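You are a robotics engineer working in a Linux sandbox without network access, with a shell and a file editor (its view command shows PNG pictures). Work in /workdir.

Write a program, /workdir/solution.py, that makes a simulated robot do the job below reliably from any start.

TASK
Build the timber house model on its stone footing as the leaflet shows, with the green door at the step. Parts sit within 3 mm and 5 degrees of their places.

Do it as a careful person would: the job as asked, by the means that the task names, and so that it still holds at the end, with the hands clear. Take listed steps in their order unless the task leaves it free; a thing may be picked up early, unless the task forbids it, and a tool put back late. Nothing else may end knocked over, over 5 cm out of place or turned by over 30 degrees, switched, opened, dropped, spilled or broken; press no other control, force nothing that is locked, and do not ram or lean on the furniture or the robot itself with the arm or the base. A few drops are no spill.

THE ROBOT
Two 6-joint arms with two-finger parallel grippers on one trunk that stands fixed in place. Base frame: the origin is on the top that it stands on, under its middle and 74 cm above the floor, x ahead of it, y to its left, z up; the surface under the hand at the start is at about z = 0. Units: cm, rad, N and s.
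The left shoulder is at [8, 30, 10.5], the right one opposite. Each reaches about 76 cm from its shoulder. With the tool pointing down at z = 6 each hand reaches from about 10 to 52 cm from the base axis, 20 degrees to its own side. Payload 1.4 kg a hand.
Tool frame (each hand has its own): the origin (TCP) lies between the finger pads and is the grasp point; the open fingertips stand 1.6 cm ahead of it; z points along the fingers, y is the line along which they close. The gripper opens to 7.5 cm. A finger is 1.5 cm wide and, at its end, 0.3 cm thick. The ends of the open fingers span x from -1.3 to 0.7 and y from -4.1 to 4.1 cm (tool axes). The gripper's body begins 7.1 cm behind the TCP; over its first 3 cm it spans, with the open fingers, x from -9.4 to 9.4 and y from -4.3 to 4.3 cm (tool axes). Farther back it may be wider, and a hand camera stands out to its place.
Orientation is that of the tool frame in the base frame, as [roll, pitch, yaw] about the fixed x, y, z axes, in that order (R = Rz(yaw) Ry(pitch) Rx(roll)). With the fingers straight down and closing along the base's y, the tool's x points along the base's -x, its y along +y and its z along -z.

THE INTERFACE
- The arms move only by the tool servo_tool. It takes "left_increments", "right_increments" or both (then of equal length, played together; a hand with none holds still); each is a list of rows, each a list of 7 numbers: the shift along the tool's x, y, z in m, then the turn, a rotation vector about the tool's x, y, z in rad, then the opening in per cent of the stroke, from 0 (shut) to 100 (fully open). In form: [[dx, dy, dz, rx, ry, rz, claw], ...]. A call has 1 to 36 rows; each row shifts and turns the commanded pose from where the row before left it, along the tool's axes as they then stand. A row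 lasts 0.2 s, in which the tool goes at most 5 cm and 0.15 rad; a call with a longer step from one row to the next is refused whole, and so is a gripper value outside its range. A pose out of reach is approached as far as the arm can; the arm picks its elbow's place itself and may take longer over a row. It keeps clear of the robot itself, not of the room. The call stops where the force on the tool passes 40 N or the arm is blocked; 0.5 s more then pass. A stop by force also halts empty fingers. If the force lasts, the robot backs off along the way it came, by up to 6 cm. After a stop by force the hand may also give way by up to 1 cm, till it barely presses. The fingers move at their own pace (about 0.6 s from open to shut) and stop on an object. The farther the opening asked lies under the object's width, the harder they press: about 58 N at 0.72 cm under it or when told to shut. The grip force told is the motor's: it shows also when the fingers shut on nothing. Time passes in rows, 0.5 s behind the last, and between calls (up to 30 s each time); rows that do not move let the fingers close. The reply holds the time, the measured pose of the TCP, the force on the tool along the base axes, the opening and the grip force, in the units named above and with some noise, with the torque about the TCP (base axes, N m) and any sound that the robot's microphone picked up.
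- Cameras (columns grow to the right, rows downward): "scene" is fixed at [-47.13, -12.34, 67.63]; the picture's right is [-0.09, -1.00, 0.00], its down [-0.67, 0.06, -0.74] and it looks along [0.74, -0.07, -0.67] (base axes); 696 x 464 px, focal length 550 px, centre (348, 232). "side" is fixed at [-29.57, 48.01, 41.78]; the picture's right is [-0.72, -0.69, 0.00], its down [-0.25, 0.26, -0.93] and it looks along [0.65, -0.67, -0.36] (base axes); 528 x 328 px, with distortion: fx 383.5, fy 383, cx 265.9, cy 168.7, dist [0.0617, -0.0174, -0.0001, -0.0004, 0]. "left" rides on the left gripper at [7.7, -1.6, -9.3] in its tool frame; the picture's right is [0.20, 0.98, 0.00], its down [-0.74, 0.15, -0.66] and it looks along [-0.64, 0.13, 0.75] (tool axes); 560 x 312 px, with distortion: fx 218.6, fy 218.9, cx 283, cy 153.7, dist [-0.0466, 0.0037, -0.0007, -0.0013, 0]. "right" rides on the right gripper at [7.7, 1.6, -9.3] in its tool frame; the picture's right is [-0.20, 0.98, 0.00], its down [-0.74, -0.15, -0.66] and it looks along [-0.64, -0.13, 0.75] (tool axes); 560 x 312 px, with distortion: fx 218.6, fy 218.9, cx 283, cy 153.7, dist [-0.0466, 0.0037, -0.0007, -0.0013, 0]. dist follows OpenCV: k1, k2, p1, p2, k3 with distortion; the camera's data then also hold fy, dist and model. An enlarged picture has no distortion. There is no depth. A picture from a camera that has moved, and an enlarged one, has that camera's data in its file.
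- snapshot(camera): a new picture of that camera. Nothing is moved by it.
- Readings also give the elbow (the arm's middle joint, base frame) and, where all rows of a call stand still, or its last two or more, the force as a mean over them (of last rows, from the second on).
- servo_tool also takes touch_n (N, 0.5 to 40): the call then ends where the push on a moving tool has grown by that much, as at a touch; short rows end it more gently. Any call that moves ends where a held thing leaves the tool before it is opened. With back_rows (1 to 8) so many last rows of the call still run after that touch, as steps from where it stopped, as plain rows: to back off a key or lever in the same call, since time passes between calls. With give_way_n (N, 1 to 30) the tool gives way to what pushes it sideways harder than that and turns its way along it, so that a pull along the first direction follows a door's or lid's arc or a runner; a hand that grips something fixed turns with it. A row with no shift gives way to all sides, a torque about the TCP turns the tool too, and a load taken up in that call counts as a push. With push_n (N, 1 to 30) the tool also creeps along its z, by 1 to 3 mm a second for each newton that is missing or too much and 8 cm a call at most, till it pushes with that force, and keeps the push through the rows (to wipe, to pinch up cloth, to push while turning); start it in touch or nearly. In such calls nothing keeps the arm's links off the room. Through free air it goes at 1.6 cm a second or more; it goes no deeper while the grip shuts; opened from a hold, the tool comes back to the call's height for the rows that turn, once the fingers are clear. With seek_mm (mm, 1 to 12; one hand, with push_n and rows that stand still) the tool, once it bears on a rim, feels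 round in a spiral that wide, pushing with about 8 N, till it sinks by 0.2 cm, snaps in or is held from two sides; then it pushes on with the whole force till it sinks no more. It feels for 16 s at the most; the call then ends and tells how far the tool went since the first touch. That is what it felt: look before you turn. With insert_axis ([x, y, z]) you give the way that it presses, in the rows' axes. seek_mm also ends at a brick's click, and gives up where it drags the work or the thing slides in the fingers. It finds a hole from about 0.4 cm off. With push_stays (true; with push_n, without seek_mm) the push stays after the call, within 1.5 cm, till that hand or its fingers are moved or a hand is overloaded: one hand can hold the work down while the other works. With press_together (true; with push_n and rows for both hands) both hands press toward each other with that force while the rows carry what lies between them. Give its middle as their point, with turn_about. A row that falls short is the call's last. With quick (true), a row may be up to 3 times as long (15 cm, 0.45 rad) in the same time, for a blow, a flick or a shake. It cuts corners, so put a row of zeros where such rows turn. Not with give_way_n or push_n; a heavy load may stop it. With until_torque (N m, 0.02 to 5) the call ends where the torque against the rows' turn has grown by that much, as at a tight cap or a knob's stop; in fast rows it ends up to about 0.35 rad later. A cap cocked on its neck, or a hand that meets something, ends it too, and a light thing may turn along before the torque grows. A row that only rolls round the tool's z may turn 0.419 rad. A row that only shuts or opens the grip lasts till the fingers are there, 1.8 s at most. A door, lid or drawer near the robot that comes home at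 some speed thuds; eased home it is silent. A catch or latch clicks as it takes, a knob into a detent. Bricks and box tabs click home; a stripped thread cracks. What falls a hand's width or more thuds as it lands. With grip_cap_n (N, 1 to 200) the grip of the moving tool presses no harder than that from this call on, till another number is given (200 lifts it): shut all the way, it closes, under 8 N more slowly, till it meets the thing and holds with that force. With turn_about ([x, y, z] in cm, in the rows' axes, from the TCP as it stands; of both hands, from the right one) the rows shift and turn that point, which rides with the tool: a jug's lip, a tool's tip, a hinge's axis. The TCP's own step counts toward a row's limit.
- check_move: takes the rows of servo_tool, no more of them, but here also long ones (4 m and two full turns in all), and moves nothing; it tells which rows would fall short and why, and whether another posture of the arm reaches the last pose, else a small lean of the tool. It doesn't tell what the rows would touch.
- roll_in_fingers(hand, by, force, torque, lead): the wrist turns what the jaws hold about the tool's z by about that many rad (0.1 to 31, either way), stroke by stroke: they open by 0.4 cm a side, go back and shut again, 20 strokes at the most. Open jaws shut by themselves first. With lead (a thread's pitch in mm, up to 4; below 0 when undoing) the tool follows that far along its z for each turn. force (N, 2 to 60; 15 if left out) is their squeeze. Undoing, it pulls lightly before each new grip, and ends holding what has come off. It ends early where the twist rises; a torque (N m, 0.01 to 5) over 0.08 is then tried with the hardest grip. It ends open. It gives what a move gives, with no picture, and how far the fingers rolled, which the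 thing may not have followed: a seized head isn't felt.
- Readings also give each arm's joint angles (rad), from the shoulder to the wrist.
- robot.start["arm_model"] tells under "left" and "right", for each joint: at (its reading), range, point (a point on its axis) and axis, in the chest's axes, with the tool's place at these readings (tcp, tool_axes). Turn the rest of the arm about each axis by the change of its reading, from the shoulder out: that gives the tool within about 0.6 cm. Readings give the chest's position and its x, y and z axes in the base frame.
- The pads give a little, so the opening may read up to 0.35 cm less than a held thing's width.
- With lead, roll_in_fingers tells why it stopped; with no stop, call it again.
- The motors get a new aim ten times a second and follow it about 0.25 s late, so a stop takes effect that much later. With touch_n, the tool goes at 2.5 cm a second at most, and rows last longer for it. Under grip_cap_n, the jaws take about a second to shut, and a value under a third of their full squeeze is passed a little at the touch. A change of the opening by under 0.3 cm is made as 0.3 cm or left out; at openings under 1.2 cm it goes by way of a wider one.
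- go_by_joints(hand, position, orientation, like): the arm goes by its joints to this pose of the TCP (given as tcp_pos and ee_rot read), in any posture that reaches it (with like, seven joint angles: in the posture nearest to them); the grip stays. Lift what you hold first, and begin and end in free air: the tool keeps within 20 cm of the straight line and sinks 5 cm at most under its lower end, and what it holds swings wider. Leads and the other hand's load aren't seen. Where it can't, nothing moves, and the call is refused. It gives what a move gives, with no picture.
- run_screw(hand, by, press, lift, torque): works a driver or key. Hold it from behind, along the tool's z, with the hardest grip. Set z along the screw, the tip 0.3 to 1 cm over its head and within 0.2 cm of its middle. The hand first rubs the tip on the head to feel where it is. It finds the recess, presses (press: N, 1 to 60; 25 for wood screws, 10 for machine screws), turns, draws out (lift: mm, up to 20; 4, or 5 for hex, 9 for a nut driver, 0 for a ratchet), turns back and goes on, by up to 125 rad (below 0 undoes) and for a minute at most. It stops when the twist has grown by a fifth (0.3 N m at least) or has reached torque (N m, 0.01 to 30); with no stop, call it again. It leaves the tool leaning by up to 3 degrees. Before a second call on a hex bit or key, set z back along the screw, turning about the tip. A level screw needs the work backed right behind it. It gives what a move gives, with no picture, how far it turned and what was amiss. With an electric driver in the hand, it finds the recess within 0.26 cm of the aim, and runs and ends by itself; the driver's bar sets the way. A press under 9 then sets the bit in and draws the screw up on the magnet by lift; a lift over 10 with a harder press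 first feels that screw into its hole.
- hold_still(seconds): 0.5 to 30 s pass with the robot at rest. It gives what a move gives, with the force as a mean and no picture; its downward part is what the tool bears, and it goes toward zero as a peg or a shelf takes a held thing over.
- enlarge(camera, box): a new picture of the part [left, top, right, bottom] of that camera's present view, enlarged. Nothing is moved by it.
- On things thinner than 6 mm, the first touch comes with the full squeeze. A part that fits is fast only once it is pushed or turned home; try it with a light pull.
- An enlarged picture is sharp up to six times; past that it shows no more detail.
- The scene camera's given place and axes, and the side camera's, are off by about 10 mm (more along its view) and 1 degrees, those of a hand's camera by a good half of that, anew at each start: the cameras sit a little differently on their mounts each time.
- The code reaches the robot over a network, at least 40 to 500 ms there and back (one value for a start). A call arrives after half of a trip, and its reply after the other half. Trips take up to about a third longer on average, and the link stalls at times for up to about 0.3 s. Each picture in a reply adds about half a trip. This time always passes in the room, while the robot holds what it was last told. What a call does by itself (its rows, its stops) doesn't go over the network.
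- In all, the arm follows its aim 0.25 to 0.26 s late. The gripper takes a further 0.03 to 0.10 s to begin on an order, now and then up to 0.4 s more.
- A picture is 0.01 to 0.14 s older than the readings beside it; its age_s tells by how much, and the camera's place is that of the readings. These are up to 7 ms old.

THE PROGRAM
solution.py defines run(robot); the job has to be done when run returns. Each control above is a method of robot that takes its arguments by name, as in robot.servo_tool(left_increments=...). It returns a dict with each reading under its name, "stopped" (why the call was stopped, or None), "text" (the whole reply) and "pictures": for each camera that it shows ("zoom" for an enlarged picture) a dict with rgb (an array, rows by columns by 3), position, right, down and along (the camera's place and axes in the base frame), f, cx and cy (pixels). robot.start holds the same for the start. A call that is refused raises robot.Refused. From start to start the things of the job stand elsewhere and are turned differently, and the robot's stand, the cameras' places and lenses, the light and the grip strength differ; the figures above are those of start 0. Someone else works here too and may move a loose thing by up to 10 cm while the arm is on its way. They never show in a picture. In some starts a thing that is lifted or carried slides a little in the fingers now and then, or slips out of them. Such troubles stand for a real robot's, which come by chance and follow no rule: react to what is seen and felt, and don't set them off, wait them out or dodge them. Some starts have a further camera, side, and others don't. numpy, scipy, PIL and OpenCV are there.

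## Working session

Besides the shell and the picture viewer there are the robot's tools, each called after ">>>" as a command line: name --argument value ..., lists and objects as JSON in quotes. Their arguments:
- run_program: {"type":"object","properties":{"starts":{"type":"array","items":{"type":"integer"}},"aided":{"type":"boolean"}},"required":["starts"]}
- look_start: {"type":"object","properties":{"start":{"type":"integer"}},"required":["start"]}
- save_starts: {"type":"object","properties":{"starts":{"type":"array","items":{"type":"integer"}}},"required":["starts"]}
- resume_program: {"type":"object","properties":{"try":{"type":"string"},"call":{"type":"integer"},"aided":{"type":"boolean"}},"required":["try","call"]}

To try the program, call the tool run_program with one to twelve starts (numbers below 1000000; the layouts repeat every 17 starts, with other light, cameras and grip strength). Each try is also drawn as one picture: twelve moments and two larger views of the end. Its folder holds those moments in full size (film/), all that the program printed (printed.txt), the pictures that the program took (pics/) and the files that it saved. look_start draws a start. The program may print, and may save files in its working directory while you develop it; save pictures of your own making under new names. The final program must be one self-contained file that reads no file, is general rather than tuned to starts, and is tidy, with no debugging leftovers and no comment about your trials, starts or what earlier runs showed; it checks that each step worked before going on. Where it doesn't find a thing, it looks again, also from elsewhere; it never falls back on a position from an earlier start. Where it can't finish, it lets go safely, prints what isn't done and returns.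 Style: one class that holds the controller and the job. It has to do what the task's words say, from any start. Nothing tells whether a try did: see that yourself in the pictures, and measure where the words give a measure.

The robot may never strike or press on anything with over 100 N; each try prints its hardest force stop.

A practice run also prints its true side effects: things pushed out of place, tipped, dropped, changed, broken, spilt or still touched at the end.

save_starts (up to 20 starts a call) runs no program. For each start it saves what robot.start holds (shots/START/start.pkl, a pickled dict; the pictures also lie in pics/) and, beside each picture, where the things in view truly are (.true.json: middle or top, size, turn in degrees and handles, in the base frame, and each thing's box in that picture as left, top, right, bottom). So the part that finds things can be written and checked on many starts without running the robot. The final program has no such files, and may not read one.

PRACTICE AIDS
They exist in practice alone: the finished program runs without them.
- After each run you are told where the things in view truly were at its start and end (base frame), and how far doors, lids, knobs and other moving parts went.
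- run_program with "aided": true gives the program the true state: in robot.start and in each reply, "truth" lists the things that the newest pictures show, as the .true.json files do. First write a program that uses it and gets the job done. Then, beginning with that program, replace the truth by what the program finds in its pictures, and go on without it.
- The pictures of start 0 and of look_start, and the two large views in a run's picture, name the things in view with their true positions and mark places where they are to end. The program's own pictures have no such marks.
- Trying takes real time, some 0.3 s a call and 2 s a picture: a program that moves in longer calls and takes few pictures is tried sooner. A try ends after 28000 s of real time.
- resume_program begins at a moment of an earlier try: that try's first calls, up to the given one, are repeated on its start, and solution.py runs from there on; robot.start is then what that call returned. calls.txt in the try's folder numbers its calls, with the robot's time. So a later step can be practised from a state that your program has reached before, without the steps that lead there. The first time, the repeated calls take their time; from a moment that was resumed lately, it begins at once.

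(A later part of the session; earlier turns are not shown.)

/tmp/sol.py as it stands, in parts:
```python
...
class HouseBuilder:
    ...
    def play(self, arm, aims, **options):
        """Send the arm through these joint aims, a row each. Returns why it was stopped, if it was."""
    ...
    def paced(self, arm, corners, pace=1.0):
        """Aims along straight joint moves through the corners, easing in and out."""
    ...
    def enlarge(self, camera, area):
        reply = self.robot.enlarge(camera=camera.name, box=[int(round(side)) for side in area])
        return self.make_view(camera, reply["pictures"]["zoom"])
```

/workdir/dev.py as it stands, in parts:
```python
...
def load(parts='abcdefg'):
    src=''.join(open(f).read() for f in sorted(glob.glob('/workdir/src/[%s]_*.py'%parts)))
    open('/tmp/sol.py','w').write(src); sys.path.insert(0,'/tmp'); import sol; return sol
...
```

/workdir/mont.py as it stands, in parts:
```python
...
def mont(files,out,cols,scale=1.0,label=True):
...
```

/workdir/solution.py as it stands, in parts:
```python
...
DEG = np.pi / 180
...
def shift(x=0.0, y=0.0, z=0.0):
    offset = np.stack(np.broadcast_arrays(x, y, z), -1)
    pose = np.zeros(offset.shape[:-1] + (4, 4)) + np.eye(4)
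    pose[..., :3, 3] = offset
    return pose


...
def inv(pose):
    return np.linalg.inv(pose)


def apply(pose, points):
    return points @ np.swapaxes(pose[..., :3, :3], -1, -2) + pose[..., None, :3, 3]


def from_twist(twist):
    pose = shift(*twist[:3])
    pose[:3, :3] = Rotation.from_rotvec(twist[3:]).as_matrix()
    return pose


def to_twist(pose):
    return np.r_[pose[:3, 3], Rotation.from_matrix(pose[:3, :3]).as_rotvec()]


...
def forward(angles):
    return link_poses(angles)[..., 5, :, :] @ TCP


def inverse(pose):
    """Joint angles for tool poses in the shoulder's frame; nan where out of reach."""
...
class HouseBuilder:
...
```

```bash
cd /workdir && cat src/b_pic.py src/c_filter.py
```

```text
# ---------------------------------------------------------------- pictures

def paint_table():
    """How well each colour, in steps of four, fits each paint."""
    colours = np.stack(np.meshgrid(*[np.arange(2, 256, 4.0)] * 3, indexing="ij"), -1).reshape(-1, 3)
    size = np.linalg.norm(colours, axis=1)
    fits = []
    for hue, least, most, tolerance in PAINTS:
        brightness = np.clip(colours @ hue / np.dot(hue, hue), least, most)
        miss = np.linalg.norm(colours - np.outer(brightness, hue), axis=1)
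        fits.append(np.exp(-0.5 * (miss / (4 + tolerance * size)) ** 2))
    return np.stack(fits, -1).astype(np.float32)


PAINT_FIT = paint_table()
REACH = 24                                    # how far from an expected edge it is sought, px
OFFSETS = np.arange(-REACH, REACH + 0.1, 0.5)


def colour_index(rgb):
    level = np.clip(rgb, 0, 255).astype(np.int32) >> 2
    return (level[..., 0] << 12) + (level[..., 1] << 6) + level[..., 2]


def project(view, points):
    return view.centre + view.focal * points[..., :2] / np.maximum(points[..., 2:], 0.1)


def rays_through(view, pixels):
    return np.c_[(pixels - view.centre) / view.focal, np.ones(len(pixels))]


def in_sight(view, points):
    """Which points (camera frame) are in the picture and not behind the robot."""
    pixels = project(view, points)
    size = np.array(view.rgb.shape[1::-1])
    within = (points[..., 2] > 2) & (pixels > 3).all(-1) & (pixels < size - 4).all(-1)
    column, row = np.moveaxis(np.clip(pixels, 0, size - 1).astype(int), -1, 0)
    return within & (view.robot_depth[row, column] > points[..., 2])


def ball_depths(view, balls):
    """A picture of how near the balls (camera frame) come."""
    depth = np.full(view.rgb.shape[:2], 1e3, np.float32)
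    for ball in balls[np.argsort(-balls[:, 2])]:
        centre, radius = ball[:3], ball[3]
        pixel = project(view, centre)
        if centre[2] > radius + 1 and np.abs(pixel).max() < 3000:
            size = view.focal * radius * np.linalg.norm(centre) / centre[2] ** 2 + 2
            cv2.circle(depth, pixel.astype(int), int(size), float(centre[2] - radius - 1.5), -1)
    return depth


def edge_points(view, scene, wanted, coarse):
    """Points on those edges of the wanted things of a scene (camera frame) that should show clearly."""
    found = []
    for index in wanted:
        shape, pose = scene[index]
        points = apply(pose, shape.points)
        stride = int(max(1, 4 * coarse * points[:, 2].mean() / (0.25 * view.focal)))
        pick = np.arange(0, len(points), stride)
        pick = pick[in_sight(view, points[pick])]
        found.append(np.c_[points[pick], shape.ways[pick] @ pose[:3, :3].T, shape.steps[pick] * stride,
                           shape.lengths[pick], np.full(len(pick), index)])
    found = np.vstack(found)
    found = found[cast(scene, found[:, :3] / found[:, 2:3]).depth > found[:, 2] - 0.04]
    points, ways, steps, lengths = found[:, :3], found[:, 3:6], found[:, 6], found[:, 7]
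    pixels = project(view, points)
    along = (project(view, points + 0.01 * ways) - pixels) * 100
    normals = unit(along)[:, ::-1] * [-1, 1]
    sides = [cast(scene, rays_through(view, pixels + gap * coarse * normals)) for gap in (-2.2, -0.4, 0.4, 2.2)]

    def alike(a, b):
        smooth = ((a.normal * b.normal).sum(1) > 0.5) & (np.abs(a.depth - b.depth) < 1)
        return (a.paint == b.paint) & (smooth | (a.paint < 0))

    keep = alike(*sides[:2]) & alike(*sides[2:]) & ~alike(*sides[1:3])
    weights = np.minimum(2 * steps / np.clip(lengths, 0.8, 5),
                         np.minimum(steps * np.linalg.norm(along, axis=1) / (8 * coarse), 0.7))
    return Record(points=points[keep], pixels=pixels[keep], normals=normals[keep], weights=weights[keep],
                  paints=np.c_[sides[1].paint, sides[2].paint][keep], thing=found[keep, 8].astype(int))


def edge_profiles(view, edges, coarse):
    """Across each edge point: how much each place looks like that edge, and where steps in colour lie."""
    image = view.rgb.astype(np.float32)
    if coarse > 1:
        image = cv2.GaussianBlur(image, (0, 0), 0.6 * coarse)
    line = edges.pixels[:, None] + coarse * OFFSETS[:, None] * edges.normals[:, None]
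    colours = 0
    for aside in (-1.5, 0, 1.5):
        places = (line + aside * coarse * edges.normals[:, None, ::-1] * [1, -1]).astype(np.float32)
        colours += cv2.remap(image, places, None, cv2.INTER_CUBIC, borderMode=cv2.BORDER_REPLICATE) / 3
    slope = 2 * np.linalg.norm(gaussian_filter1d(colours, 2, axis=1, order=1, mode="nearest"), axis=2)
    likeness = np.minimum(slope / (2.5 + 0.05 * colours.max(2)), 1) ** 2
    index = colour_index(colours)
    for side, way in ((0, -1), (1, 1)):
        own, other = edges.paints[:, side, None], edges.paints[:, 1 - side, None]
        fit = np.where(own >= 0, PAINT_FIT[index, own], 1 - 0.7 * PAINT_FIT[index, other] * (other != WHITE))
        beside = np.clip(np.arange(len(OFFSETS)) + way * np.array([[3], [6]]), 0, len(OFFSETS) - 1)
        likeness *= 0.1 + 0.9 * np.sqrt(fit[:, beside].max(1))
    before, after = np.roll(slope, 1, 1), np.roll(slope, -1, 1)
    peaks = (slope >= before) & (slope > after)
    peaks[:, [0, -1]] = False
    fraction = 0.5 * (before - after) / np.minimum(before - 2 * slope + after, -1e-6)
    return likeness * peaks, OFFSETS + 0.5 * np.clip(fraction, -1, 1)


def best_shifts(modes, likeness, weights, random):
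    """Random search for the mix of modes (px per spread) that lays the most points on their edges."""
    rows = np.arange(len(modes))[:, None]
    mean, spread = np.zeros(modes.shape[1]), np.eye(modes.shape[1]) * 1.2
    for _ in range(9):
        tries = mean[:, None] + spread @ random.normal(size=(len(mean), 500))
        blur = np.clip(0.3 * np.sqrt(((modes @ spread) ** 2).sum(1).mean()), 0.8, 4)
        wide = gaussian_filter1d(maximum_filter1d(likeness, int(2 * blur) * 2 + 1, axis=1), 2 * blur, axis=1)
        column = np.clip((modes @ tries + REACH) * 2 + 0.5, 0, len(OFFSETS) - 1).astype(int)
        best = tries[:, np.argsort(0.5 * (tries ** 2).sum(0) - 2 * weights @ wide[rows, column])[:30]]
        mean = best.mean(1)
        spread = np.linalg.cholesky(0.7 * np.atleast_2d(np.cov(best)) + 0.2 * spread @ spread.T)
    return mean


def pattern(shape, pose, height, cell):
    """A level cut through a thing at rest: positive where it is, negative just around it."""
    half = int((np.linalg.norm(apply(pose, shape.corners)[:, :2], axis=1).max() + 1.5) / cell)
    x, y = np.meshgrid(*[np.arange(-half, half + 1) * cell] * 2, indexing="ij")
    depth = depths(shape, apply(inv(pose), np.c_[x.ravel(), y.ravel(), np.full(x.size, height)]))
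    inside = (depth.min(1) < 0.2 * cell).reshape(x.shape)
    paint = shape.paints[shape.first][np.where(depth < 0.2 * cell, np.arange(depth.shape[1]), -1).max(1)]
    around = maximum_filter(inside, 2 * int(1.3 / cell) + 1) & ~maximum_filter(inside, 3)
    return np.where(inside, paint.reshape(x.shape), -1), around


# ---------------------------------------------------------------- the builder

# Spreads of a pose: x, y, z in cm, then turns about these axes.
ON_TABLE = np.array([0.5, 0.5, 0.002, 1e-4, 1e-4, 0.1])
IN_SLOT = np.array([0.4, 0.03, 0.01, 0.01, 0.001, 0.008])


class HouseBuilder:
    def __init__(self, robot):
        self.robot = robot
        self.random = np.random.default_rng(0)
        self.cov = np.zeros((0, 0))
        self.things = []
        self.arms = [self.make_arm("left", 1), self.make_arm("right", -1)]
        self.cameras = {arm.name: arm for arm in self.arms}
        for name in set(robot.start["pictures"]) & {"scene", "side"}:
            picture = robot.start["pictures"][name]
            self.cameras[name] = Record(
                name=name, errors=np.zeros(6), at=self.add_states([1, 1, 2, 0.018, 0.018, 0.018]), lens=picture,
                mount=frame([picture[axis] for axis in ("right", "down", "along")], picture["position"]))
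        self.take_readings(robot.start, fresh=True)

    def make_arm(self, name, side):
        expected, spread = np.concatenate(ARM_ERRORS, axis=1)
        mount = frame([[0.203 * side, 0.979, 0], [-0.739, 0.153 * side, -0.657], [-0.643, 0.134 * side, 0.754]],
                      (7.7, -1.6 * side, -9.3))
        return Record(name=name, side=side, shoulder=shift(6, 30 * side, 10.5), mount=mount, errors=expected,
                      at=self.add_states(spread), lens=self.robot.start["pictures"][name], claw=100, held=None,
                      stance=None)

    # ------------------------------------------------------------ what is known, and how well

    def add_states(self, spread):
        at = slice(len(self.cov), len(self.cov) + len(spread))
        self.cov = block_diag(self.cov, np.diag(np.square(spread)))
        return at

    def add_thing(self, kind, pose, spread, parent=None):
        thing = Record(kind=kind, shape=SHAPES[kind], at=self.add_states(spread), placed=False)
        self.things.append(thing)
        self.attach(thing, parent, pose, spread)
        return thing

    def drop_last_thing(self):
        end = self.things.pop().at.start
        self.cov = self.cov[:end, :end]

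    def attach(self, thing, parent, pose, spread, pivot=None):
        """From now on the thing goes with the parent: the table (None), another thing or an arm."""
        thing.parent, thing.local = parent, pose
        thing.pivot = shift(*pose[:3, 3]) if pivot is None else pivot
        self.cov[thing.at, :] = self.cov[:, thing.at] = 0
        self.doubt(thing, spread)

    def doubt(self, thing, spread):
        self.cov[thing.at, thing.at] += np.diag(np.square(spread))

    def belief(self):
        return (self.cov.copy(), [(c, c.errors.copy()) for c in self.cameras.values()],
                [(t, t.local) for t in self.things])

    def restore(self, belief):
        self.cov = belief[0].copy()
        for camera, errors in belief[1]:
            camera.errors = errors.copy()
        for thing, local in belief[2]:
            thing.local = local

    def correct(self, change):
        for camera in self.cameras.values():
            camera.errors = camera.errors + change[camera.at]
        for thing in self.things:
            thing.local = thing.pivot @ from_twist(change[thing.at]) @ inv(thing.pivot) @ thing.local

    def take_readings(self, reply, fresh=False):
        """Note how the arms stand; fresh, where that is also what they are told to hold."""
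        for arm in self.arms:
            pose = shift(*reply[arm.name + "_tcp_pos"])
            pose[:3, :3] = Rotation.from_euler("xyz", reply[arm.name + "_ee_rot"]).as_matrix()
            read = inverse(inv(arm.shoulder) @ pose)
            if fresh is True or fresh is arm:
                arm.aim, arm.command = read, forward(read)
            if arm.stance:
                self.forget(arm, np.abs(read - arm.stance.read).max() / 0.15)
            arm.stance = Record(read=read, torque=gravity_torques(read), gap=reply[arm.name + "_finger_gap"],
                                lag=np.clip(read - arm.aim, -1.3 * FRICTION, 1.3 * FRICTION))
            arm.force = np.array(reply[arm.name + "_force"])

    def forget(self, arm, amount):
        """The small errors that follow no rule change as the arm moves."""
        rest, kept = np.arange(18, 24), np.exp(-amount)
        arm.errors[rest] *= kept
        rest += arm.at.start
        self.cov[rest, :] *= kept
        self.cov[:, rest] *= kept
        self.cov[rest, rest] += (1 - kept ** 2) * np.square(ARM_ERRORS[3][1])

    def shoulder(self, arm):
        return arm.shoulder @ from_twist(arm.errors[24:30])

    def angles(self, arm, stance=None):
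        """The true joint angles."""
        stance = stance or arm.stance
        zero, sag, play, rest = arm.errors[:24].reshape(4, 6)
        return stance.read + zero + sag * stance.torque + play * stance.lag + rest

    def locate(self, item, stance=None):
        """The pose of a thing or an arm's tool, and its twist for each of the filter's numbers."""
        slopes = np.zeros((6, len(self.cov)))
        if item is None:
            return np.eye(4), slopes
        if hasattr(item, "shoulder"):
            stance, shoulder = stance or item.stance, self.shoulder(item)
            links = shoulder @ link_poses(self.angles(item, stance))
            axes = links[range(6), :3, JOINT_AXES]
            twists = np.vstack([np.cross(links[:, :3, 3], axes).T, axes.T])
            slopes[:, item.at][:, :30] = np.hstack([twists, twists * stance.torque, twists * stance.lag, twists,
                                                    adjoint(shoulder)])
            return links[5] @ TCP, slopes
        pose, slopes = self.locate(item.parent)
        slopes[:, item.at] = adjoint(pose @ item.pivot)
        return pose @ item.local, slopes

    def pose(self, item):
        return self.locate(item)[0]

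    def viewpoint(self, camera, stance=None):
        pose, slopes = self.locate(camera if hasattr(camera, "shoulder") else None, stance)
        pose = pose @ camera.mount @ from_twist(camera.errors[-6:])
        slopes[:, camera.at][:, -6:] = adjoint(pose)
        return pose, slopes

    def scene(self, without=(), seen_from=np.eye(4)):
        return [(t.shape, inv(seen_from) @ self.pose(t)) for t in self.things if not any(t is w for w in without)]

    def balls(self, arm, angles, gap):
        """Centres and radii of the balls that make up an arm, fingers first."""
        links = self.shoulder(arm) @ link_poses(angles)
        lens = arm.mount @ from_twist(arm.errors[-6:]) @ [0, 0, -1.2, 1]
        finger = FINGER_BALLS + [0, gap / 2, 0, 0]
        hand = np.vstack([finger, finger * [1, -1, 1, 1], [*lens[:3], 2.1], HAND_BALLS])
        groups = [(links[..., 5, :, :] @ TCP, hand)]
        groups += [(links[..., k, :, :], np.array(LINK_BALLS[k])) for k in range(4, -1, -1)]
        return (np.concatenate([apply(pose, balls[:, :3]) for pose, balls in groups], -2),
                np.concatenate([balls[:, 3] for _, balls in groups]))

    def standing_balls(self, arm):
        return np.column_stack(self.balls(arm, self.angles(arm), arm.stance.gap))

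    # ------------------------------------------------------------ seeing

    def make_view(self, camera, picture):
        view = Record(camera=camera, stance=getattr(camera, "stance", None), rgb=picture["rgb"],
                      focal=picture["f"], centre=np.array([picture["cx"], picture["cy"]]) - 0.5)
        balls = np.vstack([STAND_BALLS] + [self.standing_balls(arm) for arm in self.arms])
        balls[:, :3] = apply(inv(self.viewpoint(camera)[0]), balls[:, :3])
        view.robot_depth = ball_depths(view, balls)
        return view

    def pixel_slopes(self, view, points, directions, owners):
        """How points (camera frame) of things move in the picture along directions, for each filter number."""
        pose, own = self.viewpoint(view.camera, view.stance)
        push = np.c_[directions, -(directions * points[:, :2]).sum(1) / points[:, 2]] * view.focal / points[:, 2:]
        push = push @ pose[:3, :3].T
        wrench = np.c_[push, np.cross(apply(pose, points), push)]
        slopes = np.zeros((len(points), len(self.cov)))
        for index in set(owners):
            slopes[owners == index] = wrench[owners == index] @ (self.locate(self.things[index])[1] - own)
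        return slopes

    def evidence(self, view, wanted, cov):
        """The edges of the wanted things in a view, at a scale that suits the doubt."""
        pose = self.viewpoint(view.camera, view.stance)[0]
        scene = self.scene(seen_from=pose)
        coarse = 1.0
        while True:
            edges = edge_points(view, scene, wanted, coarse)
            if len(edges.points) < 4:
                return None
            slopes = self.pixel_slopes(view, edges.points, edges.normals, edges.thing) / coarse
            doubt = np.percentile(np.sqrt(((slopes @ cov) * slopes).sum(1)), 90)
            if doubt < 0.4 * REACH or coarse > 1:
                break
            coarse = min(doubt / (0.35 * REACH), 4)
        likeness, places = edge_profiles(view, edges, coarse)
        grounded = (apply(pose, edges.points)[:, 2] < 0.15) & (edges.paints.min(1) < 0)
        noise = 0.35 ** 2 + (0.012 * view.focal / coarse / edges.points[:, 2]) ** 2
        plain = edges.paints[:, 0] != edges.paints[:, 1]
        return Record(slopes=slopes, likeness=likeness, places=places, thing=edges.thing,
                      weights=edges.weights * np.where(grounded, 0.3, 1), noise=noise * np.where(grounded, 4, 1),
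                      telling=np.where(plain, 1, 0.4), coarse=np.full(len(slopes), coarse))

    def fit(self, views, things=None):
        """Fit the things and the cameras to the views.

        Each thing is left with .shown, how much of its edges should show, and .match, the share that does.
        """
        wanted = [k for k, t in enumerate(self.things) if things is None or any(t is w for w in things)]
        for index in wanted:
            self.things[index].shown = self.things[index].match = 0.0
        prior, cov, moved = inv(self.cov), self.cov, np.zeros(len(self.cov))
        for attempt in range(5):
            found = [e for e in (self.evidence(view, wanted, cov) for view in views) if e]
            if not found:
                return
            edges = Record(**{key: np.concatenate([vars(e)[key] for e in found]) for key in vars(found[0])})
            step = self.search(edges, cov)
            rows = np.arange(len(edges.slopes))
            for gate in (2.5, 1.8, 1.3, 1.1, 1.1):
                gate = gate * np.sqrt(edges.noise + 0.88)
                misses = edges.places - (edges.slopes @ step)[:, None]
                scores = edges.likeness * np.exp(-0.5 * (misses / gate[:, None]) ** 2)
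                nearest = scores.argmax(1)
                weights = edges.weights * scores[rows, nearest] / edges.noise
                weights /= 1 + misses[rows, nearest] ** 2 / (4 * edges.noise)
                gained = edges.slopes.T @ (weights[:, None] * edges.slopes)
                step = np.linalg.solve(prior + gained,
                                       edges.slopes.T @ (weights * edges.places[rows, nearest]) - prior @ moved)
            self.correct(step)
            moved += step
            cov = inv(prior + gained / 4)
            if np.abs(edges.slopes @ step).max() < 3 and edges.coarse.max() == 1:
                break
        cov = inv(prior + gained)
        self.cov = (cov + cov.T) / 2
        for index in wanted:
            weights = edges.weights * edges.telling * (edges.thing == index)
            thing = self.things[index]
            thing.shown = weights.sum()
            thing.match = weights @ np.minimum(2 * scores[rows, nearest], 1) / max(thing.shown, 1e-6)

    def search(self, edges, cov):
        """A first guess at the correction, where the doubt spans more than a pixel or so."""
        root = np.linalg.cholesky((cov + cov.T) / 2)
        pick = slice(None, None, 1 + len(edges.slopes) // 500)
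        modes, weights = edges.slopes[pick] @ root, edges.weights[pick] * pick.step
        power, ways = np.linalg.eigh(modes.T @ (weights[:, None] * modes))
        ways = ways[:, power > 15][:, -14:]
        if not ways.size:
            return np.zeros(len(cov))
        return root @ ways @ best_shifts(modes @ ways, edges.likeness[pick], weights, self.random)
```

```bash
cd /workdir && cat src/d_move.py dev.py mont.py exp/e8.py
```

```text
    # ------------------------------------------------------------ moving

    def play(self, arm, aims, **options):
        """Send the arm through these joint aims, a row each. Returns why it was stopped, if it was."""
        poses = forward(np.array(aims))
        for start in range(0, len(poses), 36):
            rows = []
            for pose in poses[start:start + 36]:
                step = (to_twist(inv(arm.command) @ pose) / ROW_UNITS).round(4)
                arm.command = arm.command @ from_twist(step * ROW_UNITS)
                rows.append([*step.tolist(), float(arm.claw)])
            arm.aim = inverse(arm.command)
            reply = self.robot.servo_tool(**{arm.name + "_increments": rows}, **options)
            self.take_readings(reply, fresh=arm if reply["stopped"] else False)
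            if reply["stopped"]:
                return reply["stopped"]
        return None

    def paced(self, arm, corners, pace=1.0):
        """Aims along straight joint moves through the corners, easing in and out."""
        corners = [arm.aim, *corners]
        path = np.vstack([np.linspace(a, b, 24, endpoint=False) for a, b in zip(corners, corners[1:])] + corners[-1:])
        poses = forward(path)
        steps = inv(poses[:-1]) @ poses[1:]
        effort = np.maximum(np.linalg.norm(steps[:, :3, 3], axis=1) / 3.6,
                            Rotation.from_matrix(steps[:, :3, :3]).magnitude() / 0.12)
        effort = np.r_[0, np.cumsum(effort / pace + 1e-9)]
        speeds = np.r_[0.25, 0.6, np.ones(int(effort[-1])), 0.6, 0.25]
        marks = np.cumsum(speeds) / speeds.sum() * effort[-1]
        return np.column_stack([np.interp(marks, effort, joint) for joint in path.T])

    def solve(self, arm, poses):
        return inverse(inv(self.shoulder(arm)) @ poses)

    def readings_for(self, arm, angles):
        zero, sag, _, rest = arm.errors[:24].reshape(4, 6)
        return angles - zero - sag * gravity_torques(angles) - rest

    def set_gap(self, arm, gap, **options):
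        arm.claw = float(np.clip(100 * gap / STROKE, 0, 100))
        self.play(arm, [arm.aim] * 2, **options)

    def enlarge(self, camera, area):
        reply = self.robot.enlarge(camera=camera.name, box=[int(round(side)) for side in area])
        return self.make_view(camera, reply["pictures"]["zoom"])
"""development helpers (not part of the solution)"""
import sys,pickle,json,time,glob,os
sys.path.insert(0,'/workdir'); from mont import mont
def load(parts='abcdefg'):
    src=''.join(open(f).read() for f in sorted(glob.glob('/workdir/src/[%s]_*.py'%parts)))
    open('/tmp/sol.py','w').write(src); sys.path.insert(0,'/tmp'); import sol; return sol
S=load(); globals().update({k:v for k,v in vars(S).items() if not k.startswith('__')})
np.set_printoptions(precision=2,suppress=True,linewidth=170)
NAMES={'stone footing':'footing','corner post':'post','wall plate':'plate','house leaflet':'leaflet'}
def truth_world(things):
    W=[]
    for t in things:
        k=NAMES.get(t['name'],t['name'])
        if k not in SHAPES: continue
        if k=='post' and t['centre'][2]<2: continue
        W.append((k,shift(*t['centre'][:2],0.6*k.endswith('wall'))@turn(2,t['yaw']*DEG)))
    w=[T for k,T in W if k.endswith('wall')]
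    if len(w)==4: W.append(('rack',shift(*np.mean([T[:2,3] for T in w],0))@frame(w[0][:3,:3].T)))
    return W
def layout(n): return truth_world(json.load(open(f'/workdir/shots/{n%17}/pics/000_scene.true.json'))['things'])
def draw(b,view,sc=2,mask=False):
    im=cv2.resize(view.rgb[...,::-1].copy(),None,fx=sc,fy=sc,interpolation=cv2.INTER_CUBIC)
    if mask:
        cs,_=cv2.findContours((view.robot_depth<900).astype(np.uint8),cv2.RETR_LIST,cv2.CHAIN_APPROX_NONE); cv2.polylines(im,[(c*sc).astype(np.int32) for c in cs],True,(255,128,0),1)
    if not b.things: return im
    P=b.viewpoint(view.camera,view.stance)[0]; e=edge_points(view,b.scene(seen_from=P),range(len(b.things)),1)
    if len(e.points)<2: return im
    lk,pl=edge_profiles(view,e,1); s=(lk*np.exp(-.5*(pl/1.1)**2)).max(1)
    for u,g in zip(e.pixels,s): cv2.circle(im,tuple(((u+.5)*sc*8-4).astype(int)),8,(0,255,0) if g>.35 else (0,255,255) if g>.12 else (255,0,255),-1,cv2.LINE_AA,3)
    return im
def old_log(run,tags=None):
    L=pickle.load(open(f'/workdir/runs/{run}/log.pkl','rb')); n=int(run.split('start')[1])
    st=pickle.load(open(f'/workdir/shots/{n}/start.pkl' if os.path.exists(f'/workdir/shots/{n}') else f'/workdir/shots/{n%17}/start.pkl','rb'))
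    b=HouseBuilder(Record(start=st)); V=[]
    for e in L:
        if e['cam'] not in('left','right') or (tags and not tags(e)): continue
        for a in b.arms: a.aim=inverse(inv(a.shoulder)@e['cmd'][a.name])
        b.take_readings(e['read']); V.append(b.make_view(b.cameras[e['cam']],e['pic'])); V[-1].tag=e['cam'][0]+e['tag']
    return b,V,n
import sys,cv2,numpy as np
def mont(files,out,cols,scale=1.0,label=True):
    ims=[]
    for f in files:
        im=cv2.imread(f) if isinstance(f,str) else f
        if im is None: continue
        im=cv2.resize(im,None,fx=scale,fy=scale,interpolation=cv2.INTER_CUBIC if scale>1 else cv2.INTER_AREA)
        if label and isinstance(f,str): cv2.putText(im,f[-32:],(3,12),0,0.4,(0,255,255),1)
        ims.append(im)
    h=max(i.shape[0] for i in ims);w=max(i.shape[1] for i in ims)
    rows=(len(ims)+cols-1)//cols
    M=np.zeros((rows*h,cols*w,3),np.uint8)
    for k,i in enumerate(ims):
        M[k//cols*h:k//cols*h+i.shape[0],k%cols*w:k%cols*w+i.shape[1]]=i
    cv2.imwrite(out,M)
if __name__=='__main__':
    mont(sys.argv[4:],sys.argv[1],int(sys.argv[2]),float(sys.argv[3]))

    def send(self, arm, aims, **k):
        P=forward(np.vstack([arm.aim,aims])); rows=[[*(t[:3]/100),*t[3:],arm.claw] for t in map(to_twist,inv(P[:-1])@P[1:])]
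        for i in range(0,len(rows),36): r=self.robot.servo_tool(**{arm.name+'_increments':np.array(rows[i:i+36]).tolist()},**k)
        arm.aim=np.array(aims[-1]); self.take_readings(r)
        if r['stopped']: print(r['stopped'])
        return r
    def ramp(self,arm,*qs,step=0.1):
        A=[arm.aim,*qs]; return np.vstack([np.linspace(a,b,int(np.abs(b-a).sum()/step)+2)[1:] for a,b in zip(A,A[1:])])

def run(robot):
    import pickle
    b=HouseBuilder(robot); rng=np.random.default_rng(1); log=[]
    for arm,pan in zip(b.arms,(-.5,.6)):
        T0=forward(np.array([0,-.15,1.7,1.48,0,0])); b.send(arm,inverse(np.array([forward(arm.aim)@from_twist(to_twist(inv(forward(arm.aim))@T0)*u) for u in np.linspace(0,1,10)[1:]])))
        T=turn(2,pan)@shift(27 if pan<0 else 42,0,9)@turn(1,np.pi-.45)@turn(2,.4); q0=inverse(T)
        b.send(arm,b.ramp(arm,q0))
        way=np.sign(inverse(shift(0,0,-1)@T)-q0+1e-6); aim=q0
        def rec(tag,k): log.append((arm.name,tag,k,0,q0,arm.aim,arm.stance.read))
        for k in range(10):
            b.send(arm,[aim-way*u for u in(.04,.04,.04,.02,.01,.004,0,0)]); rec('same',k)
        for k in range(5): b.send(arm,[aim,aim]); rec('still',k)
        for k in range(10):
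            b.send(arm,[aim-way*u for u in(.04,.04,.04,0)]); rec('fast',k)
        for k in range(10):
            b.send(arm,[aim-way*u for u in(.04,.04,*np.linspace(.03,0,16))]); rec('slow',k)
        for k in range(10):
            aim=q0+rng.normal(size=6)*.005
            b.send(arm,[aim-way*u for u in[*(np.linspace(.03,0.004,12)*(-1)**np.arange(12)),0]]); rec('dither',k)
        aim=q0; b.send(arm,[aim-way*u for u in(.04,.04,.04,.02,.01,.004,0,0)])
        for k in range(30):
            b.send(arm,[aim+way*k*.001]); rec('ramp',k)
        b.send(arm,b.ramp(arm,np.array([0,-.15,1.7,1.48,0,0])))
    pickle.dump(log,open('log.pkl','wb'))
```

View /workdir/start0/pics/000_scene.png

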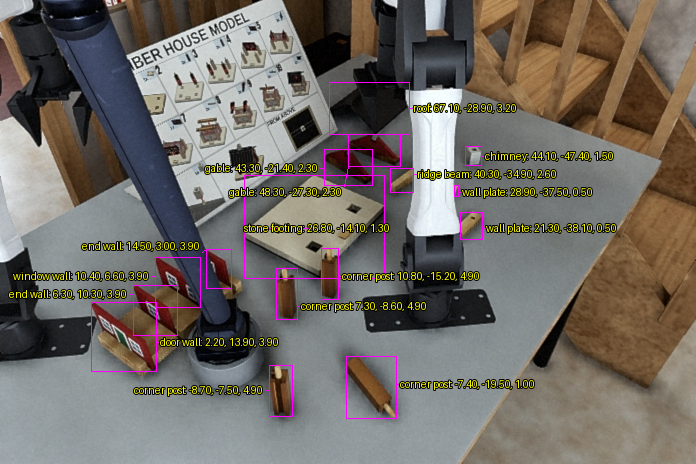

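```bash
cd /workdir && python -c "
from mont import mont
import pickle,cv2
ims=[pickle.load(open(f'shots/{n}/start.pkl','rb'))['pictures']['scene']['rgb'][...,::-1].copy() for n in (1,3,8,14,15,0)]
mont(ims,'v/m.png',2,1.0)
" && cat shots/1/pics/000_scene.true.json | python -c "
import json,sys
d=json.load(sys.stdin)
for t in d['things']: print(t)
print({k:v for k,v in d.items() if k!='things'})"
```

```text
{'name': 'stone footing', 'centre': [39.0, 16.9, 1.3], 'size': [20.0, 16.0, 2.5], 'yaw': -84.0, 'tilt': 0, 'foot_top_z': [0.0, 2.5], 'box': [328, 179, 436, 263]}
{'name': 'corner post', 'centre': [19.9, 22.0, 4.9], 'size': [2.0, 2.0, 9.8], 'yaw': -87.0, 'tilt': 0, 'foot_top_z': [0.0, 9.8], 'box': [289, 204, 303, 240]}
{'name': 'corner post', 'centre': [16.4, 36.2, 4.9], 'size': [2.0, 2.0, 9.8], 'yaw': -14.0, 'tilt': 0, 'foot_top_z': [0.0, 9.8], 'box': [251, 171, 262, 206]}
{'name': 'corner post', 'centre': [23.6, 40.5, 4.9], 'size': [2.0, 2.0, 9.8], 'yaw': -120.0, 'tilt': 0, 'foot_top_z': [0.0, 9.8], 'box': [271, 151, 282, 185]}
{'name': 'corner post', 'centre': [28.9, 56.3, 4.9], 'size': [2.0, 2.0, 9.8], 'yaw': 4.0, 'tilt': 0, 'foot_top_z': [0.0, 9.8], 'box': [265, 119, 276, 144]}
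{'name': 'window wall', 'centre': [35.9, 37.7, 3.9], 'size': [10.8, 0.6, 6.5], 'yaw': -25.0, 'tilt': 0, 'foot_top_z': [0.6, 7.1], 'box': [304, 150, 349, 173]}
{'name': 'end wall', 'centre': [33.6, 32.7, 3.9], 'size': [6.9, 0.6, 6.5], 'yaw': -25.0, 'tilt': 0, 'foot_top_z': [0.6, 7.1], 'box': [313, 165, 342, 184]}
{'name': 'end wall', 'centre': [38.2, 42.7, 3.9], 'size': [6.9, 0.6, 6.5], 'yaw': -25.0, 'tilt': 0, 'foot_top_z': [0.6, 7.1], 'box': [312, 137, 340, 151]}
{'name': 'door wall', 'centre': [40.6, 47.7, 3.9], 'size': [10.9, 0.6, 6.5], 'yaw': -25.0, 'tilt': 0, 'foot_top_z': [0.6, 7.1], 'box': [304, 124, 345, 146]}
{'name': 'wall plate', 'centre': [13.9, 3.0, 0.5], 'size': [15.2, 2.0, 1.0], 'yaw': -104.0, 'tilt': 0, 'foot_top_z': [0.0, 1.0], 'box': [298, 274, 323, 336]}
{'name': 'wall plate', 'centre': [21.9, -12.1, 0.5], 'size': [15.2, 2.0, 1.0], 'yaw': -90.0, 'tilt': 0, 'foot_top_z': [0.0, 1.0], 'box': [358, 312, 393, 361]}
{'name': 'gable', 'centre': [37.8, 0.1, 2.3], 'size': [2.0, 11.6, 4.7], 'yaw': -90.0, 'tilt': 0, 'foot_top_z': [0.0, 4.7], 'box': [390, 256, 436, 286]}
{'name': 'gable', 'centre': [37.3, -6.6, 2.3], 'size': [2.0, 11.6, 4.7], 'yaw': -115.0, 'tilt': 0, 'foot_top_z': [0.0, 4.7], 'box': [403, 286, 416, 300]}
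{'name': 'ridge beam', 'centre': [29.5, -8.0, 2.6], 'size': [15.6, 1.2, 5.2], 'yaw': -90.0, 'tilt': 0, 'foot_top_z': [0.0, 5.2], 'box': [381, 281, 411, 324]}
{'name': 'roof', 'centre': [44.4, -20.6, 3.2], 'size': [17.2, 14.4, 6.4], 'yaw': -88.0, 'tilt': 0, 'foot_top_z': [0.0, 6.4], 'box': [467, 288, 547, 380]}
{'name': 'chimney', 'centre': [26.6, -24.2, 1.5], 'size': [2.2, 2.2, 3.0], 'yaw': -78.0, 'tilt': 0, 'foot_top_z': [0.0, 3.0], 'box': [428, 367, 446, 389]}
{'time_s': 0.0}
```

View /workdir/v/m.png

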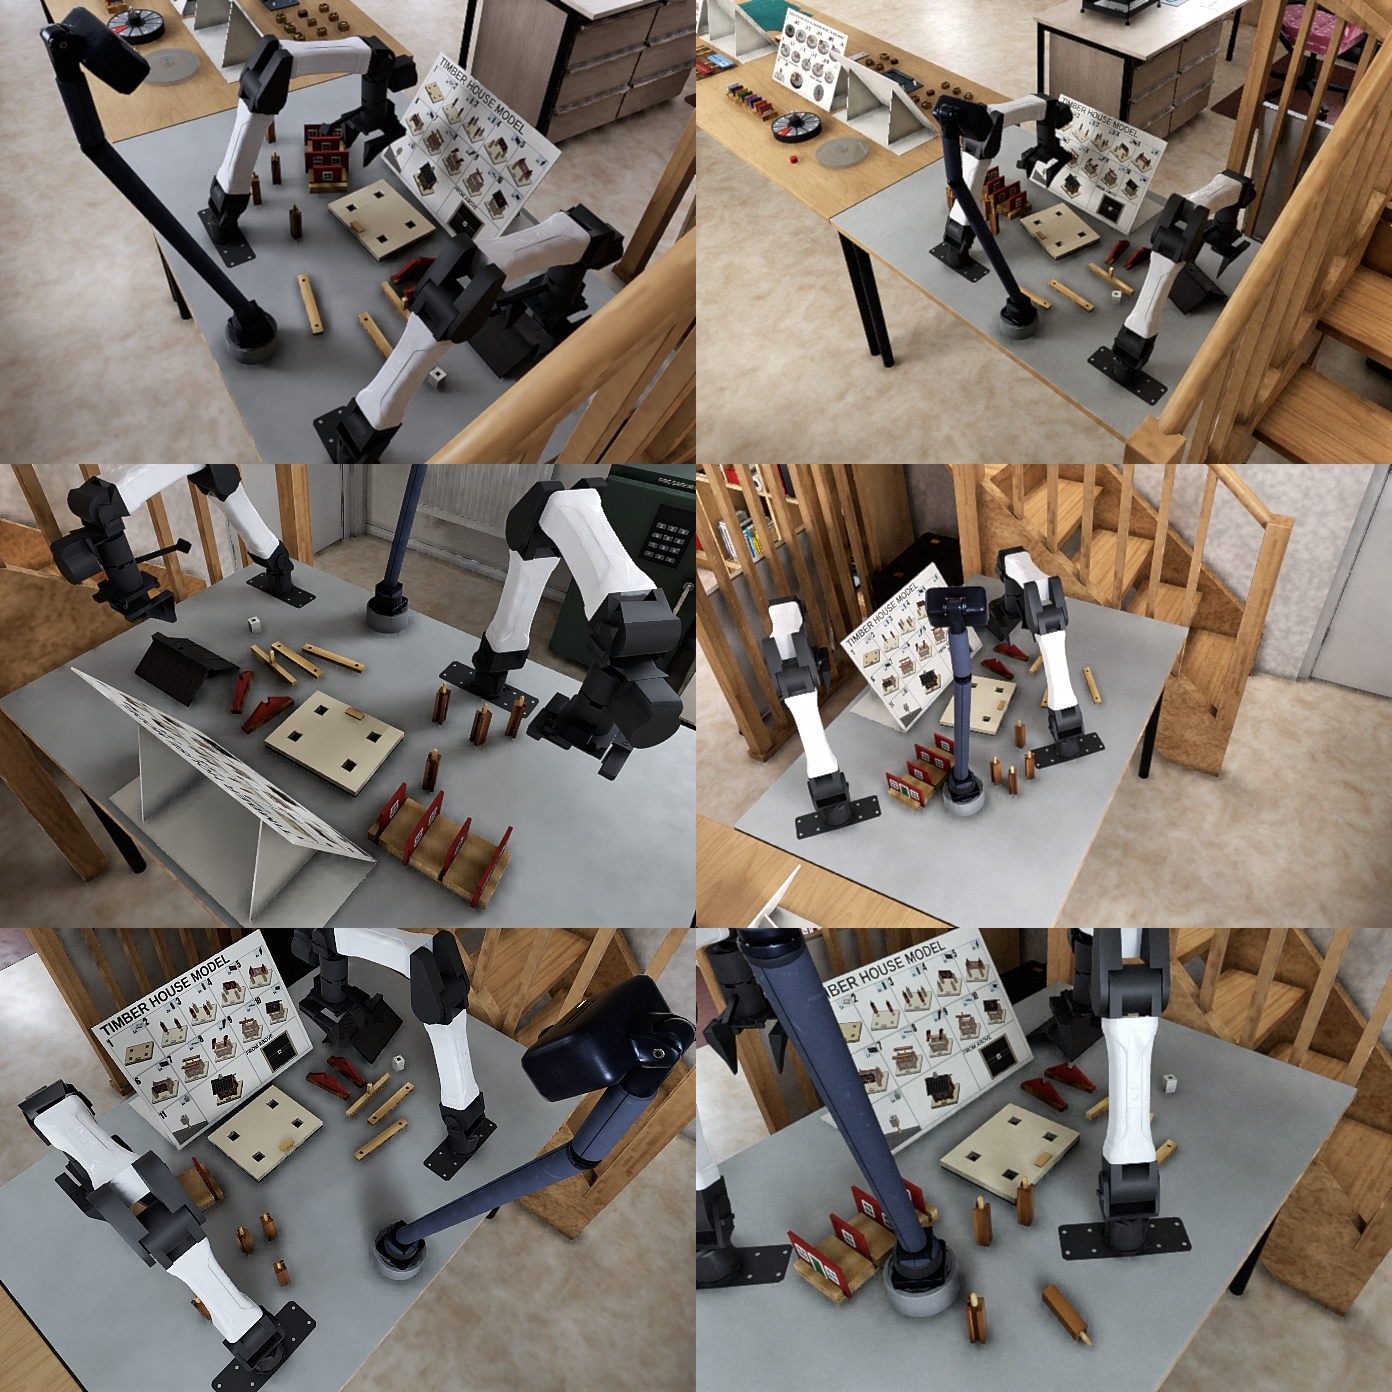

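```bash
cd /workdir && cat > exp/e9.py <<'EOF'

    def line(self, arm, goal):
        start = forward(arm.aim); tw = to_twist(inv(start) @ forward(goal))
        return list(inverse(np.array([start @ from_twist(tw * u) for u in np.linspace(0, 1, 7)[1:]])))

def run(robot):
    import pickle
    b=HouseBuilder(robot); log=[]
    def shots(arm,tag,tiles=True):
        views=[b.enlarge(arm,(0,0,560,312))]
        if tiles: views+=[b.enlarge(arm,(40,0,300,145)),b.enlarge(arm,(260,0,520,145))]
        for k,v in enumerate(views):
            log.append(dict(cam=arm.name,tag=tag+'.%d'%k,rgb=v.rgb,focal=v.focal,centre=v.centre,stances=[vars(a.stance) for a in b.arms]))
    for arm in b.arms:
        arm.claw=0.
        b.play(arm,b.paced(arm,b.line(arm,np.array([0,-.15,1.7,1.46,0,0]))))
        b.play(arm,b.paced(arm,[np.array([0,-.3,1.4,1.45,0,0])]))
    for arm in b.arms:
        s=-arm.side
        for pan,look in((-10,-1),(45,-1),(95,-1),(95,1),(35,1)):
            q=np.array([s*pan*DEG,-.35,1.4,1.45,-.15*look*s,1.57*look*s])
            print(arm.name,pan,look,b.play(arm,b.paced(arm,[q])))
            shots(arm,'%d%s'%(pan,'in' if look<0 else 'out'))
        b.play(arm,b.paced(arm,[np.array([s*45*DEG,-.15,1.55,1.46,0,0])])); shots(arm,'low')
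        b.play(arm,b.paced(arm,[np.array([0,-.3,1.4,1.45,0,0])]))
    pickle.dump(log,open('log.pkl','wb'))
EOF
cat src/*.py exp/e9.py > solution.py && python - <<'EOF'
from dev import *
for q in ([0,-.3,1.4,1.45,0,0],[0,-.35,1.4,1.45,-.15,1.57],[0,-.35,1.4,1.45,.15,-1.57],[0,-.15,1.55,1.46,0,0],[0,-.15,1.7,1.46,0,0]):
    T=shift(0,0,10.5)@forward(np.array(q)); print(q,T[:3,3],T[:3,2],T[:3,0], apply(T,np.array([[7.7,0,-9.3]])))
EOF
```

```text
[0, -0.3, 1.4, 1.45, 0, 0] [23.05  0.   29.79] [ 0.56  0.   -0.83] [-0.83  0.   -0.56] [[11.48  0.   33.21]]
[0, -0.35, 1.4, 1.45, -0.15, 1.57] [25.08  6.83 34.13] [ 0.59  0.15 -0.79] [-0.09  0.99  0.12] [[18.88 13.06 42.41]]
[0, -0.35, 1.4, 1.45, 0.15, -1.57] [25.08 -6.83 34.13] [ 0.59 -0.15 -0.79] [-0.09 -0.99  0.12] [[ 18.88 -13.06  42.41]]
[0, -0.15, 1.55, 1.46, 0, 0] [23.63  0.   22.38] [ 0.28  0.   -0.96] [-0.96  0.   -0.28] [[13.65  0.   29.18]]
[0, -0.15, 1.7, 1.46, 0, 0] [21.21  0.   18.72] [ 0.13  0.   -0.99] [-0.99  0.   -0.13] [[12.36  0.   26.93]]
```

```bash
cd /workdir && sed -i 's/((-10,-1),(45,-1)/((5,-1),(50,-1)/' exp/e9.py && cat src/*.py exp/e9.py > solution.py
```

```text
(no output)
```

>>> run_program --starts '[17,18,31,32]'

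```text
start 17: the program ran to its end; ended at 71 s after 54 calls; force stops 0; side effects: none; picture: runs/013_start17/film.png
truly, at the start (base frame, cm): stone footing middle [26.8, -14.1, 1.3], turned -40.0 degrees; corner post middle [10.8, -15.2, 4.9], turned -28.0 degrees; corner post middle [-7.4, -19.5, 1.0], turned -59.0 degrees; corner post middle [7.3, -8.6, 4.9], turned -19.0 degrees; corner post middle [-8.7, -7.5, 4.9], turned 81.0 degrees; window wall middle [10.4, 6.6, 3.9], turned 48.0 degrees; end wall middle [14.5, 3.0, 3.9], turned 48.0 degrees; end wall middle [6.3, 10.3, 3.9], turned 48.0 degrees; door wall middle [2.2, 13.9, 3.9], turned 48.0 degrees; wall plate middle [28.9, -37.5, 0.5], turned -29.0 degrees; wall plate middle [21.3, -38.1, 0.5], turned -46.0 degrees; gable middle [43.3, -21.4, 2.3], turned -50.0 degrees; gable middle [48.3, -27.3, 2.3], turned -39.0 degrees; ridge beam middle [40.3, -34.9, 2.6], turned -48.0 degrees; roof middle [67.1, -28.9, 3.2], turned -39.0 degrees; chimney middle [44.1, -47.4, 1.5], turned -79.0 degrees
truly, at the end (base frame, cm): stone footing middle [26.8, -14.1, 1.3], turned -40.0 degrees; corner post middle [10.8, -15.2, 4.9], turned -28.0 degrees; corner post middle [-7.4, -19.5, 1.0], turned -59.0 degrees; corner post middle [7.3, -8.6, 4.9], turned -19.0 degrees; corner post middle [-8.7, -7.5, 4.9], turned 81.0 degrees; window wall middle [10.4, 6.6, 3.9], turned 48.0 degrees; end wall middle [14.5, 3.0, 3.9], turned 48.0 degrees; end wall middle [6.3, 10.3, 3.9], turned 48.0 degrees; door wall middle [2.2, 13.9, 3.9], turned 48.0 degrees; wall plate middle [28.9, -37.5, 0.5], turned -29.0 degrees; wall plate middle [21.3, -38.1, 0.5], turned -46.0 degrees; gable middle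 [43.3, -21.4, 2.3], turned -50.0 degrees; gable middle [48.3, -27.3, 2.3], turned -39.0 degrees; ridge beam middle [40.3, -34.9, 2.6], turned -48.0 degrees; roof middle [67.1, -28.9, 3.2], turned -39.0 degrees; chimney middle [44.1, -47.4, 1.5], turned -79.0 degrees
left 5 -1 None
left 50 -1 None
left 95 -1 None
left 95 1 None
left 35 1 None
right 5 -1 None
right 50 -1 None
right 95 -1 None
right 95 1 None
right 35 1 None

start 18: the program ran to its end; ended at 77 s after 54 calls; force stops 0; side effects: none; picture: runs/013_start18/film.png
truly, at the start (base frame, cm): stone footing middle [39.0, 16.9, 1.3], turned -84.0 degrees; corner post middle [19.9, 22.0, 4.9], turned -87.0 degrees; corner post middle [16.4, 36.2, 4.9], turned -14.0 degrees; corner post middle [23.6, 40.5, 4.9], turned -120.0 degrees; corner post middle [28.9, 56.3, 4.9], turned 4.0 degrees; window wall middle [35.9, 37.7, 3.9], turned -25.0 degrees; end wall middle [33.6, 32.7, 3.9], turned -25.0 degrees; end wall middle [38.2, 42.7, 3.9], turned -25.0 degrees; door wall middle [40.6, 47.7, 3.9], turned -25.0 degrees; wall plate middle [13.9, 3.0, 0.5], turned -104.0 degrees; wall plate middle [21.9, -12.1, 0.5], turned -90.0 degrees; gable middle [37.8, 0.1, 2.3], turned -90.0 degrees; gable middle [37.3, -6.6, 2.3], turned -115.0 degrees; ridge beam middle [29.5, -8.0, 2.6], turned -90.0 degrees; roof middle [44.4, -20.6, 3.2], turned -88.0 degrees; chimney middle [26.6, -24.2, 1.5], turned -78.0 degrees
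truly, at the end (base frame, cm): stone footing middle [39.0, 16.9, 1.3], turned -84.0 degrees; corner post middle [19.9, 22.0, 4.9], turned -87.0 degrees; corner post middle [16.4, 36.2, 4.9], turned -14.0 degrees; corner post middle [23.6, 40.5, 4.9], turned -120.0 degrees; corner post middle [28.9, 56.3, 4.9], turned 4.0 degrees; window wall middle [35.9, 37.7, 3.9], turned -25.0 degrees; end wall middle [33.6, 32.7, 3.9], turned -25.0 degrees; end wall middle [38.2, 42.7, 3.9], turned -25.0 degrees; door wall middle [40.6, 47.7, 3.9], turned -25.0 degrees; wall plate middle [13.9, 3.0, 0.5], turned -104.0 degrees; wall plate middle [21.9, -12.1, 0.5], turned -90.0 degrees; gable middle [37.8, 0.1, 2.3], turned -90.0 degrees; gable middle [37.3, -6.6, 2.3], turned -115.0 degrees; ridge beam middle [29.5, -8.0, 2.6], turned -90.0 degrees; roof middle [44.4, -20.6, 3.2], turned -88.0 degrees; chimney middle [26.6, -24.2, 1.5], turned -78.0 degrees
left 5 -1 None
left 50 -1 None
left 95 -1 None
left 95 1 None
left 35 1 None
right 5 -1 None
right 50 -1 None
right 95 -1 None
right 95 1 None
right 35 1 None

start 31: the program ran to its end; ended at 67 s after 54 calls; force stops 0; side effects: none; picture: runs/013_start31/film.png
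truly, at the start (base frame, cm): stone footing middle [30.2, -13.0, 1.3], turned -36.0 degrees; corner post middle [12.1, -19.0, 4.9], turned -56.0 degrees; corner post middle [2.4, -9.2, 4.9], turned 13.0 degrees; corner post middle [1.1, -17.6, 4.9], turned -6.0 degrees; corner post middle [-2.0, -12.1, 4.9], turned 65.0 degrees; window wall middle [11.9, 4.6, 3.9], turned 38.0 degrees; end wall middle [15.4, 0.3, 3.9], turned 38.0 degrees; end wall middle [8.5, 8.9, 3.9], turned 38.0 degrees; door wall middle [5.1, 13.2, 3.9], turned 38.0 degrees; wall plate middle [26.5, -46.3, 0.5], turned -10.0 degrees; wall plate middle [29.3, -34.2, 0.5], turned -34.0 degrees; gable middle [42.9, -22.4, 2.3], turned -58.0 degrees; gable middle [48.7, -28.7, 2.3], turned -48.0 degrees; ridge beam middle [42.9, -36.8, 2.6], turned -45.0 degrees; roof middle [66.8, -29.8, 3.2], turned -49.0 degrees; chimney middle [56.5, -46.3, 1.5], turned -81.0 degrees
truly, at the end (base frame, cm): stone footing middle [30.2, -13.0, 1.3], turned -36.0 degrees; corner post middle [12.1, -19.0, 4.9], turned -56.0 degrees; corner post middle [2.4, -9.2, 4.9], turned 13.0 degrees; corner post middle [1.1, -17.6, 4.9], turned -6.0 degrees; corner post middle [-2.0, -12.1, 4.9], turned 65.0 degrees; window wall middle [11.9, 4.6, 3.9], turned 38.0 degrees; end wall middle [15.4, 0.3, 3.9], turned 38.0 degrees; end wall middle [8.5, 8.9, 3.9], turned 38.0 degrees; door wall middle [5.1, 13.2, 3.9], turned 38.0 degrees; wall plate middle [26.5, -46.3, 0.5], turned -10.0 degrees; wall plate middle [29.3, -34.2, 0.5], turned -34.0 degrees; gable middle [42.9, -22.4, 2.3], turned -58.0 degrees; gable middle [48.7, -28.7, 2.3], turned -48.0 degrees; ridge beam middle [42.9, -36.8, 2.6], turned -45.0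 degrees; roof middle [66.8, -29.8, 3.2], turned -49.0 degrees; chimney middle [56.5, -46.3, 1.5], turned -81.0 degrees
left 5 -1 None
left 50 -1 None
left 95 -1 None
left 95 1 None
left 35 1 None
right 5 -1 None
right 50 -1 None
right 95 -1 None
right 95 1 None
right 35 1 None

start 32: the program ran to its end; ended at 63 s after 54 calls; force stops 0; side effects: none; picture: runs/013_start32/film.png
truly, at the start (base frame, cm): stone footing middle [40.3, -2.6, 1.3], turned -90.0 degrees; corner post middle [21.6, 13.8, 4.9], turned -104.0 degrees; corner post middle [22.9, 18.8, 4.9], turned 31.0 degrees; corner post middle [13.1, 18.6, 4.9], turned -112.0 degrees; corner post middle [18.9, 32.2, 4.9], turned 7.0 degrees; window wall middle [40.9, 20.2, 3.9], turned -13.0 degrees; end wall middle [39.7, 14.9, 3.9], turned -13.0 degrees; end wall middle [42.2, 25.6, 3.9], turned -13.0 degrees; door wall middle [43.5, 30.9, 3.9], turned -13.0 degrees; wall plate middle [20.0, -18.7, 0.5], turned -97.0 degrees; wall plate middle [24.7, -28.0, 0.5], turned -90.0 degrees; gable middle [39.3, -21.8, 2.3], turned -81.0 degrees; gable middle [39.1, -28.2, 2.3], turned -94.0 degrees; ridge beam middle [30.0, -26.1, 2.6], turned -88.0 degrees; roof middle [45.1, -41.4, 3.2], turned -78.0 degrees; chimney middle [30.9, -38.2, 1.5], turned -111.0 degrees
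truly, at the end (base frame, cm): stone footing middle [40.3, -2.6, 1.3], turned -90.0 degrees; corner post middle [21.6, 13.8, 4.9], turned -104.0 degrees; corner post middle [22.9, 18.8, 4.9], turned 31.0 degrees; corner post middle [13.1, 18.6, 4.9], turned -112.0 degrees; corner post middle [18.9, 32.2, 4.9], turned 7.0 degrees; window wall middle [40.9, 20.2, 3.9], turned -13.0 degrees; end wall middle [39.7, 14.9, 3.9], turned -13.0 degrees; end wall middle [42.2, 25.6, 3.9], turned -13.0 degrees; door wall middle [43.5, 30.9, 3.9], turned -13.0 degrees; wall plate middle [20.0, -18.7, 0.5], turned -97.0 degrees; wall plate middle [24.7, -28.0, 0.5], turned -90.0 degrees; gable middle [39.3, -21.8, 2.3], turned -81.0 degrees; gable middle [39.1, -28.2, 2.3], turned -94.0 degrees; ridge beam middle [30.0, -26.1, 2.6], turned -88.0 degrees; roof middle [45.1, -41.4, 3.2], turned -78.0 degrees; chimney middle [30.9, -38.2, 1.5], turned -111.0 degrees
left 5 -1 None
left 50 -1 None
left 95 -1 None
left 95 1 None
left 35 1 None
right 5 -1 None
right 50 -1 None
right 95 -1 None
right 95 1 None
right 35 1 None
```

```bash
cd /workdir && ls runs | tail -5
```

```text
012_start21
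013_start17
013_start18
013_start31
013_start32
```

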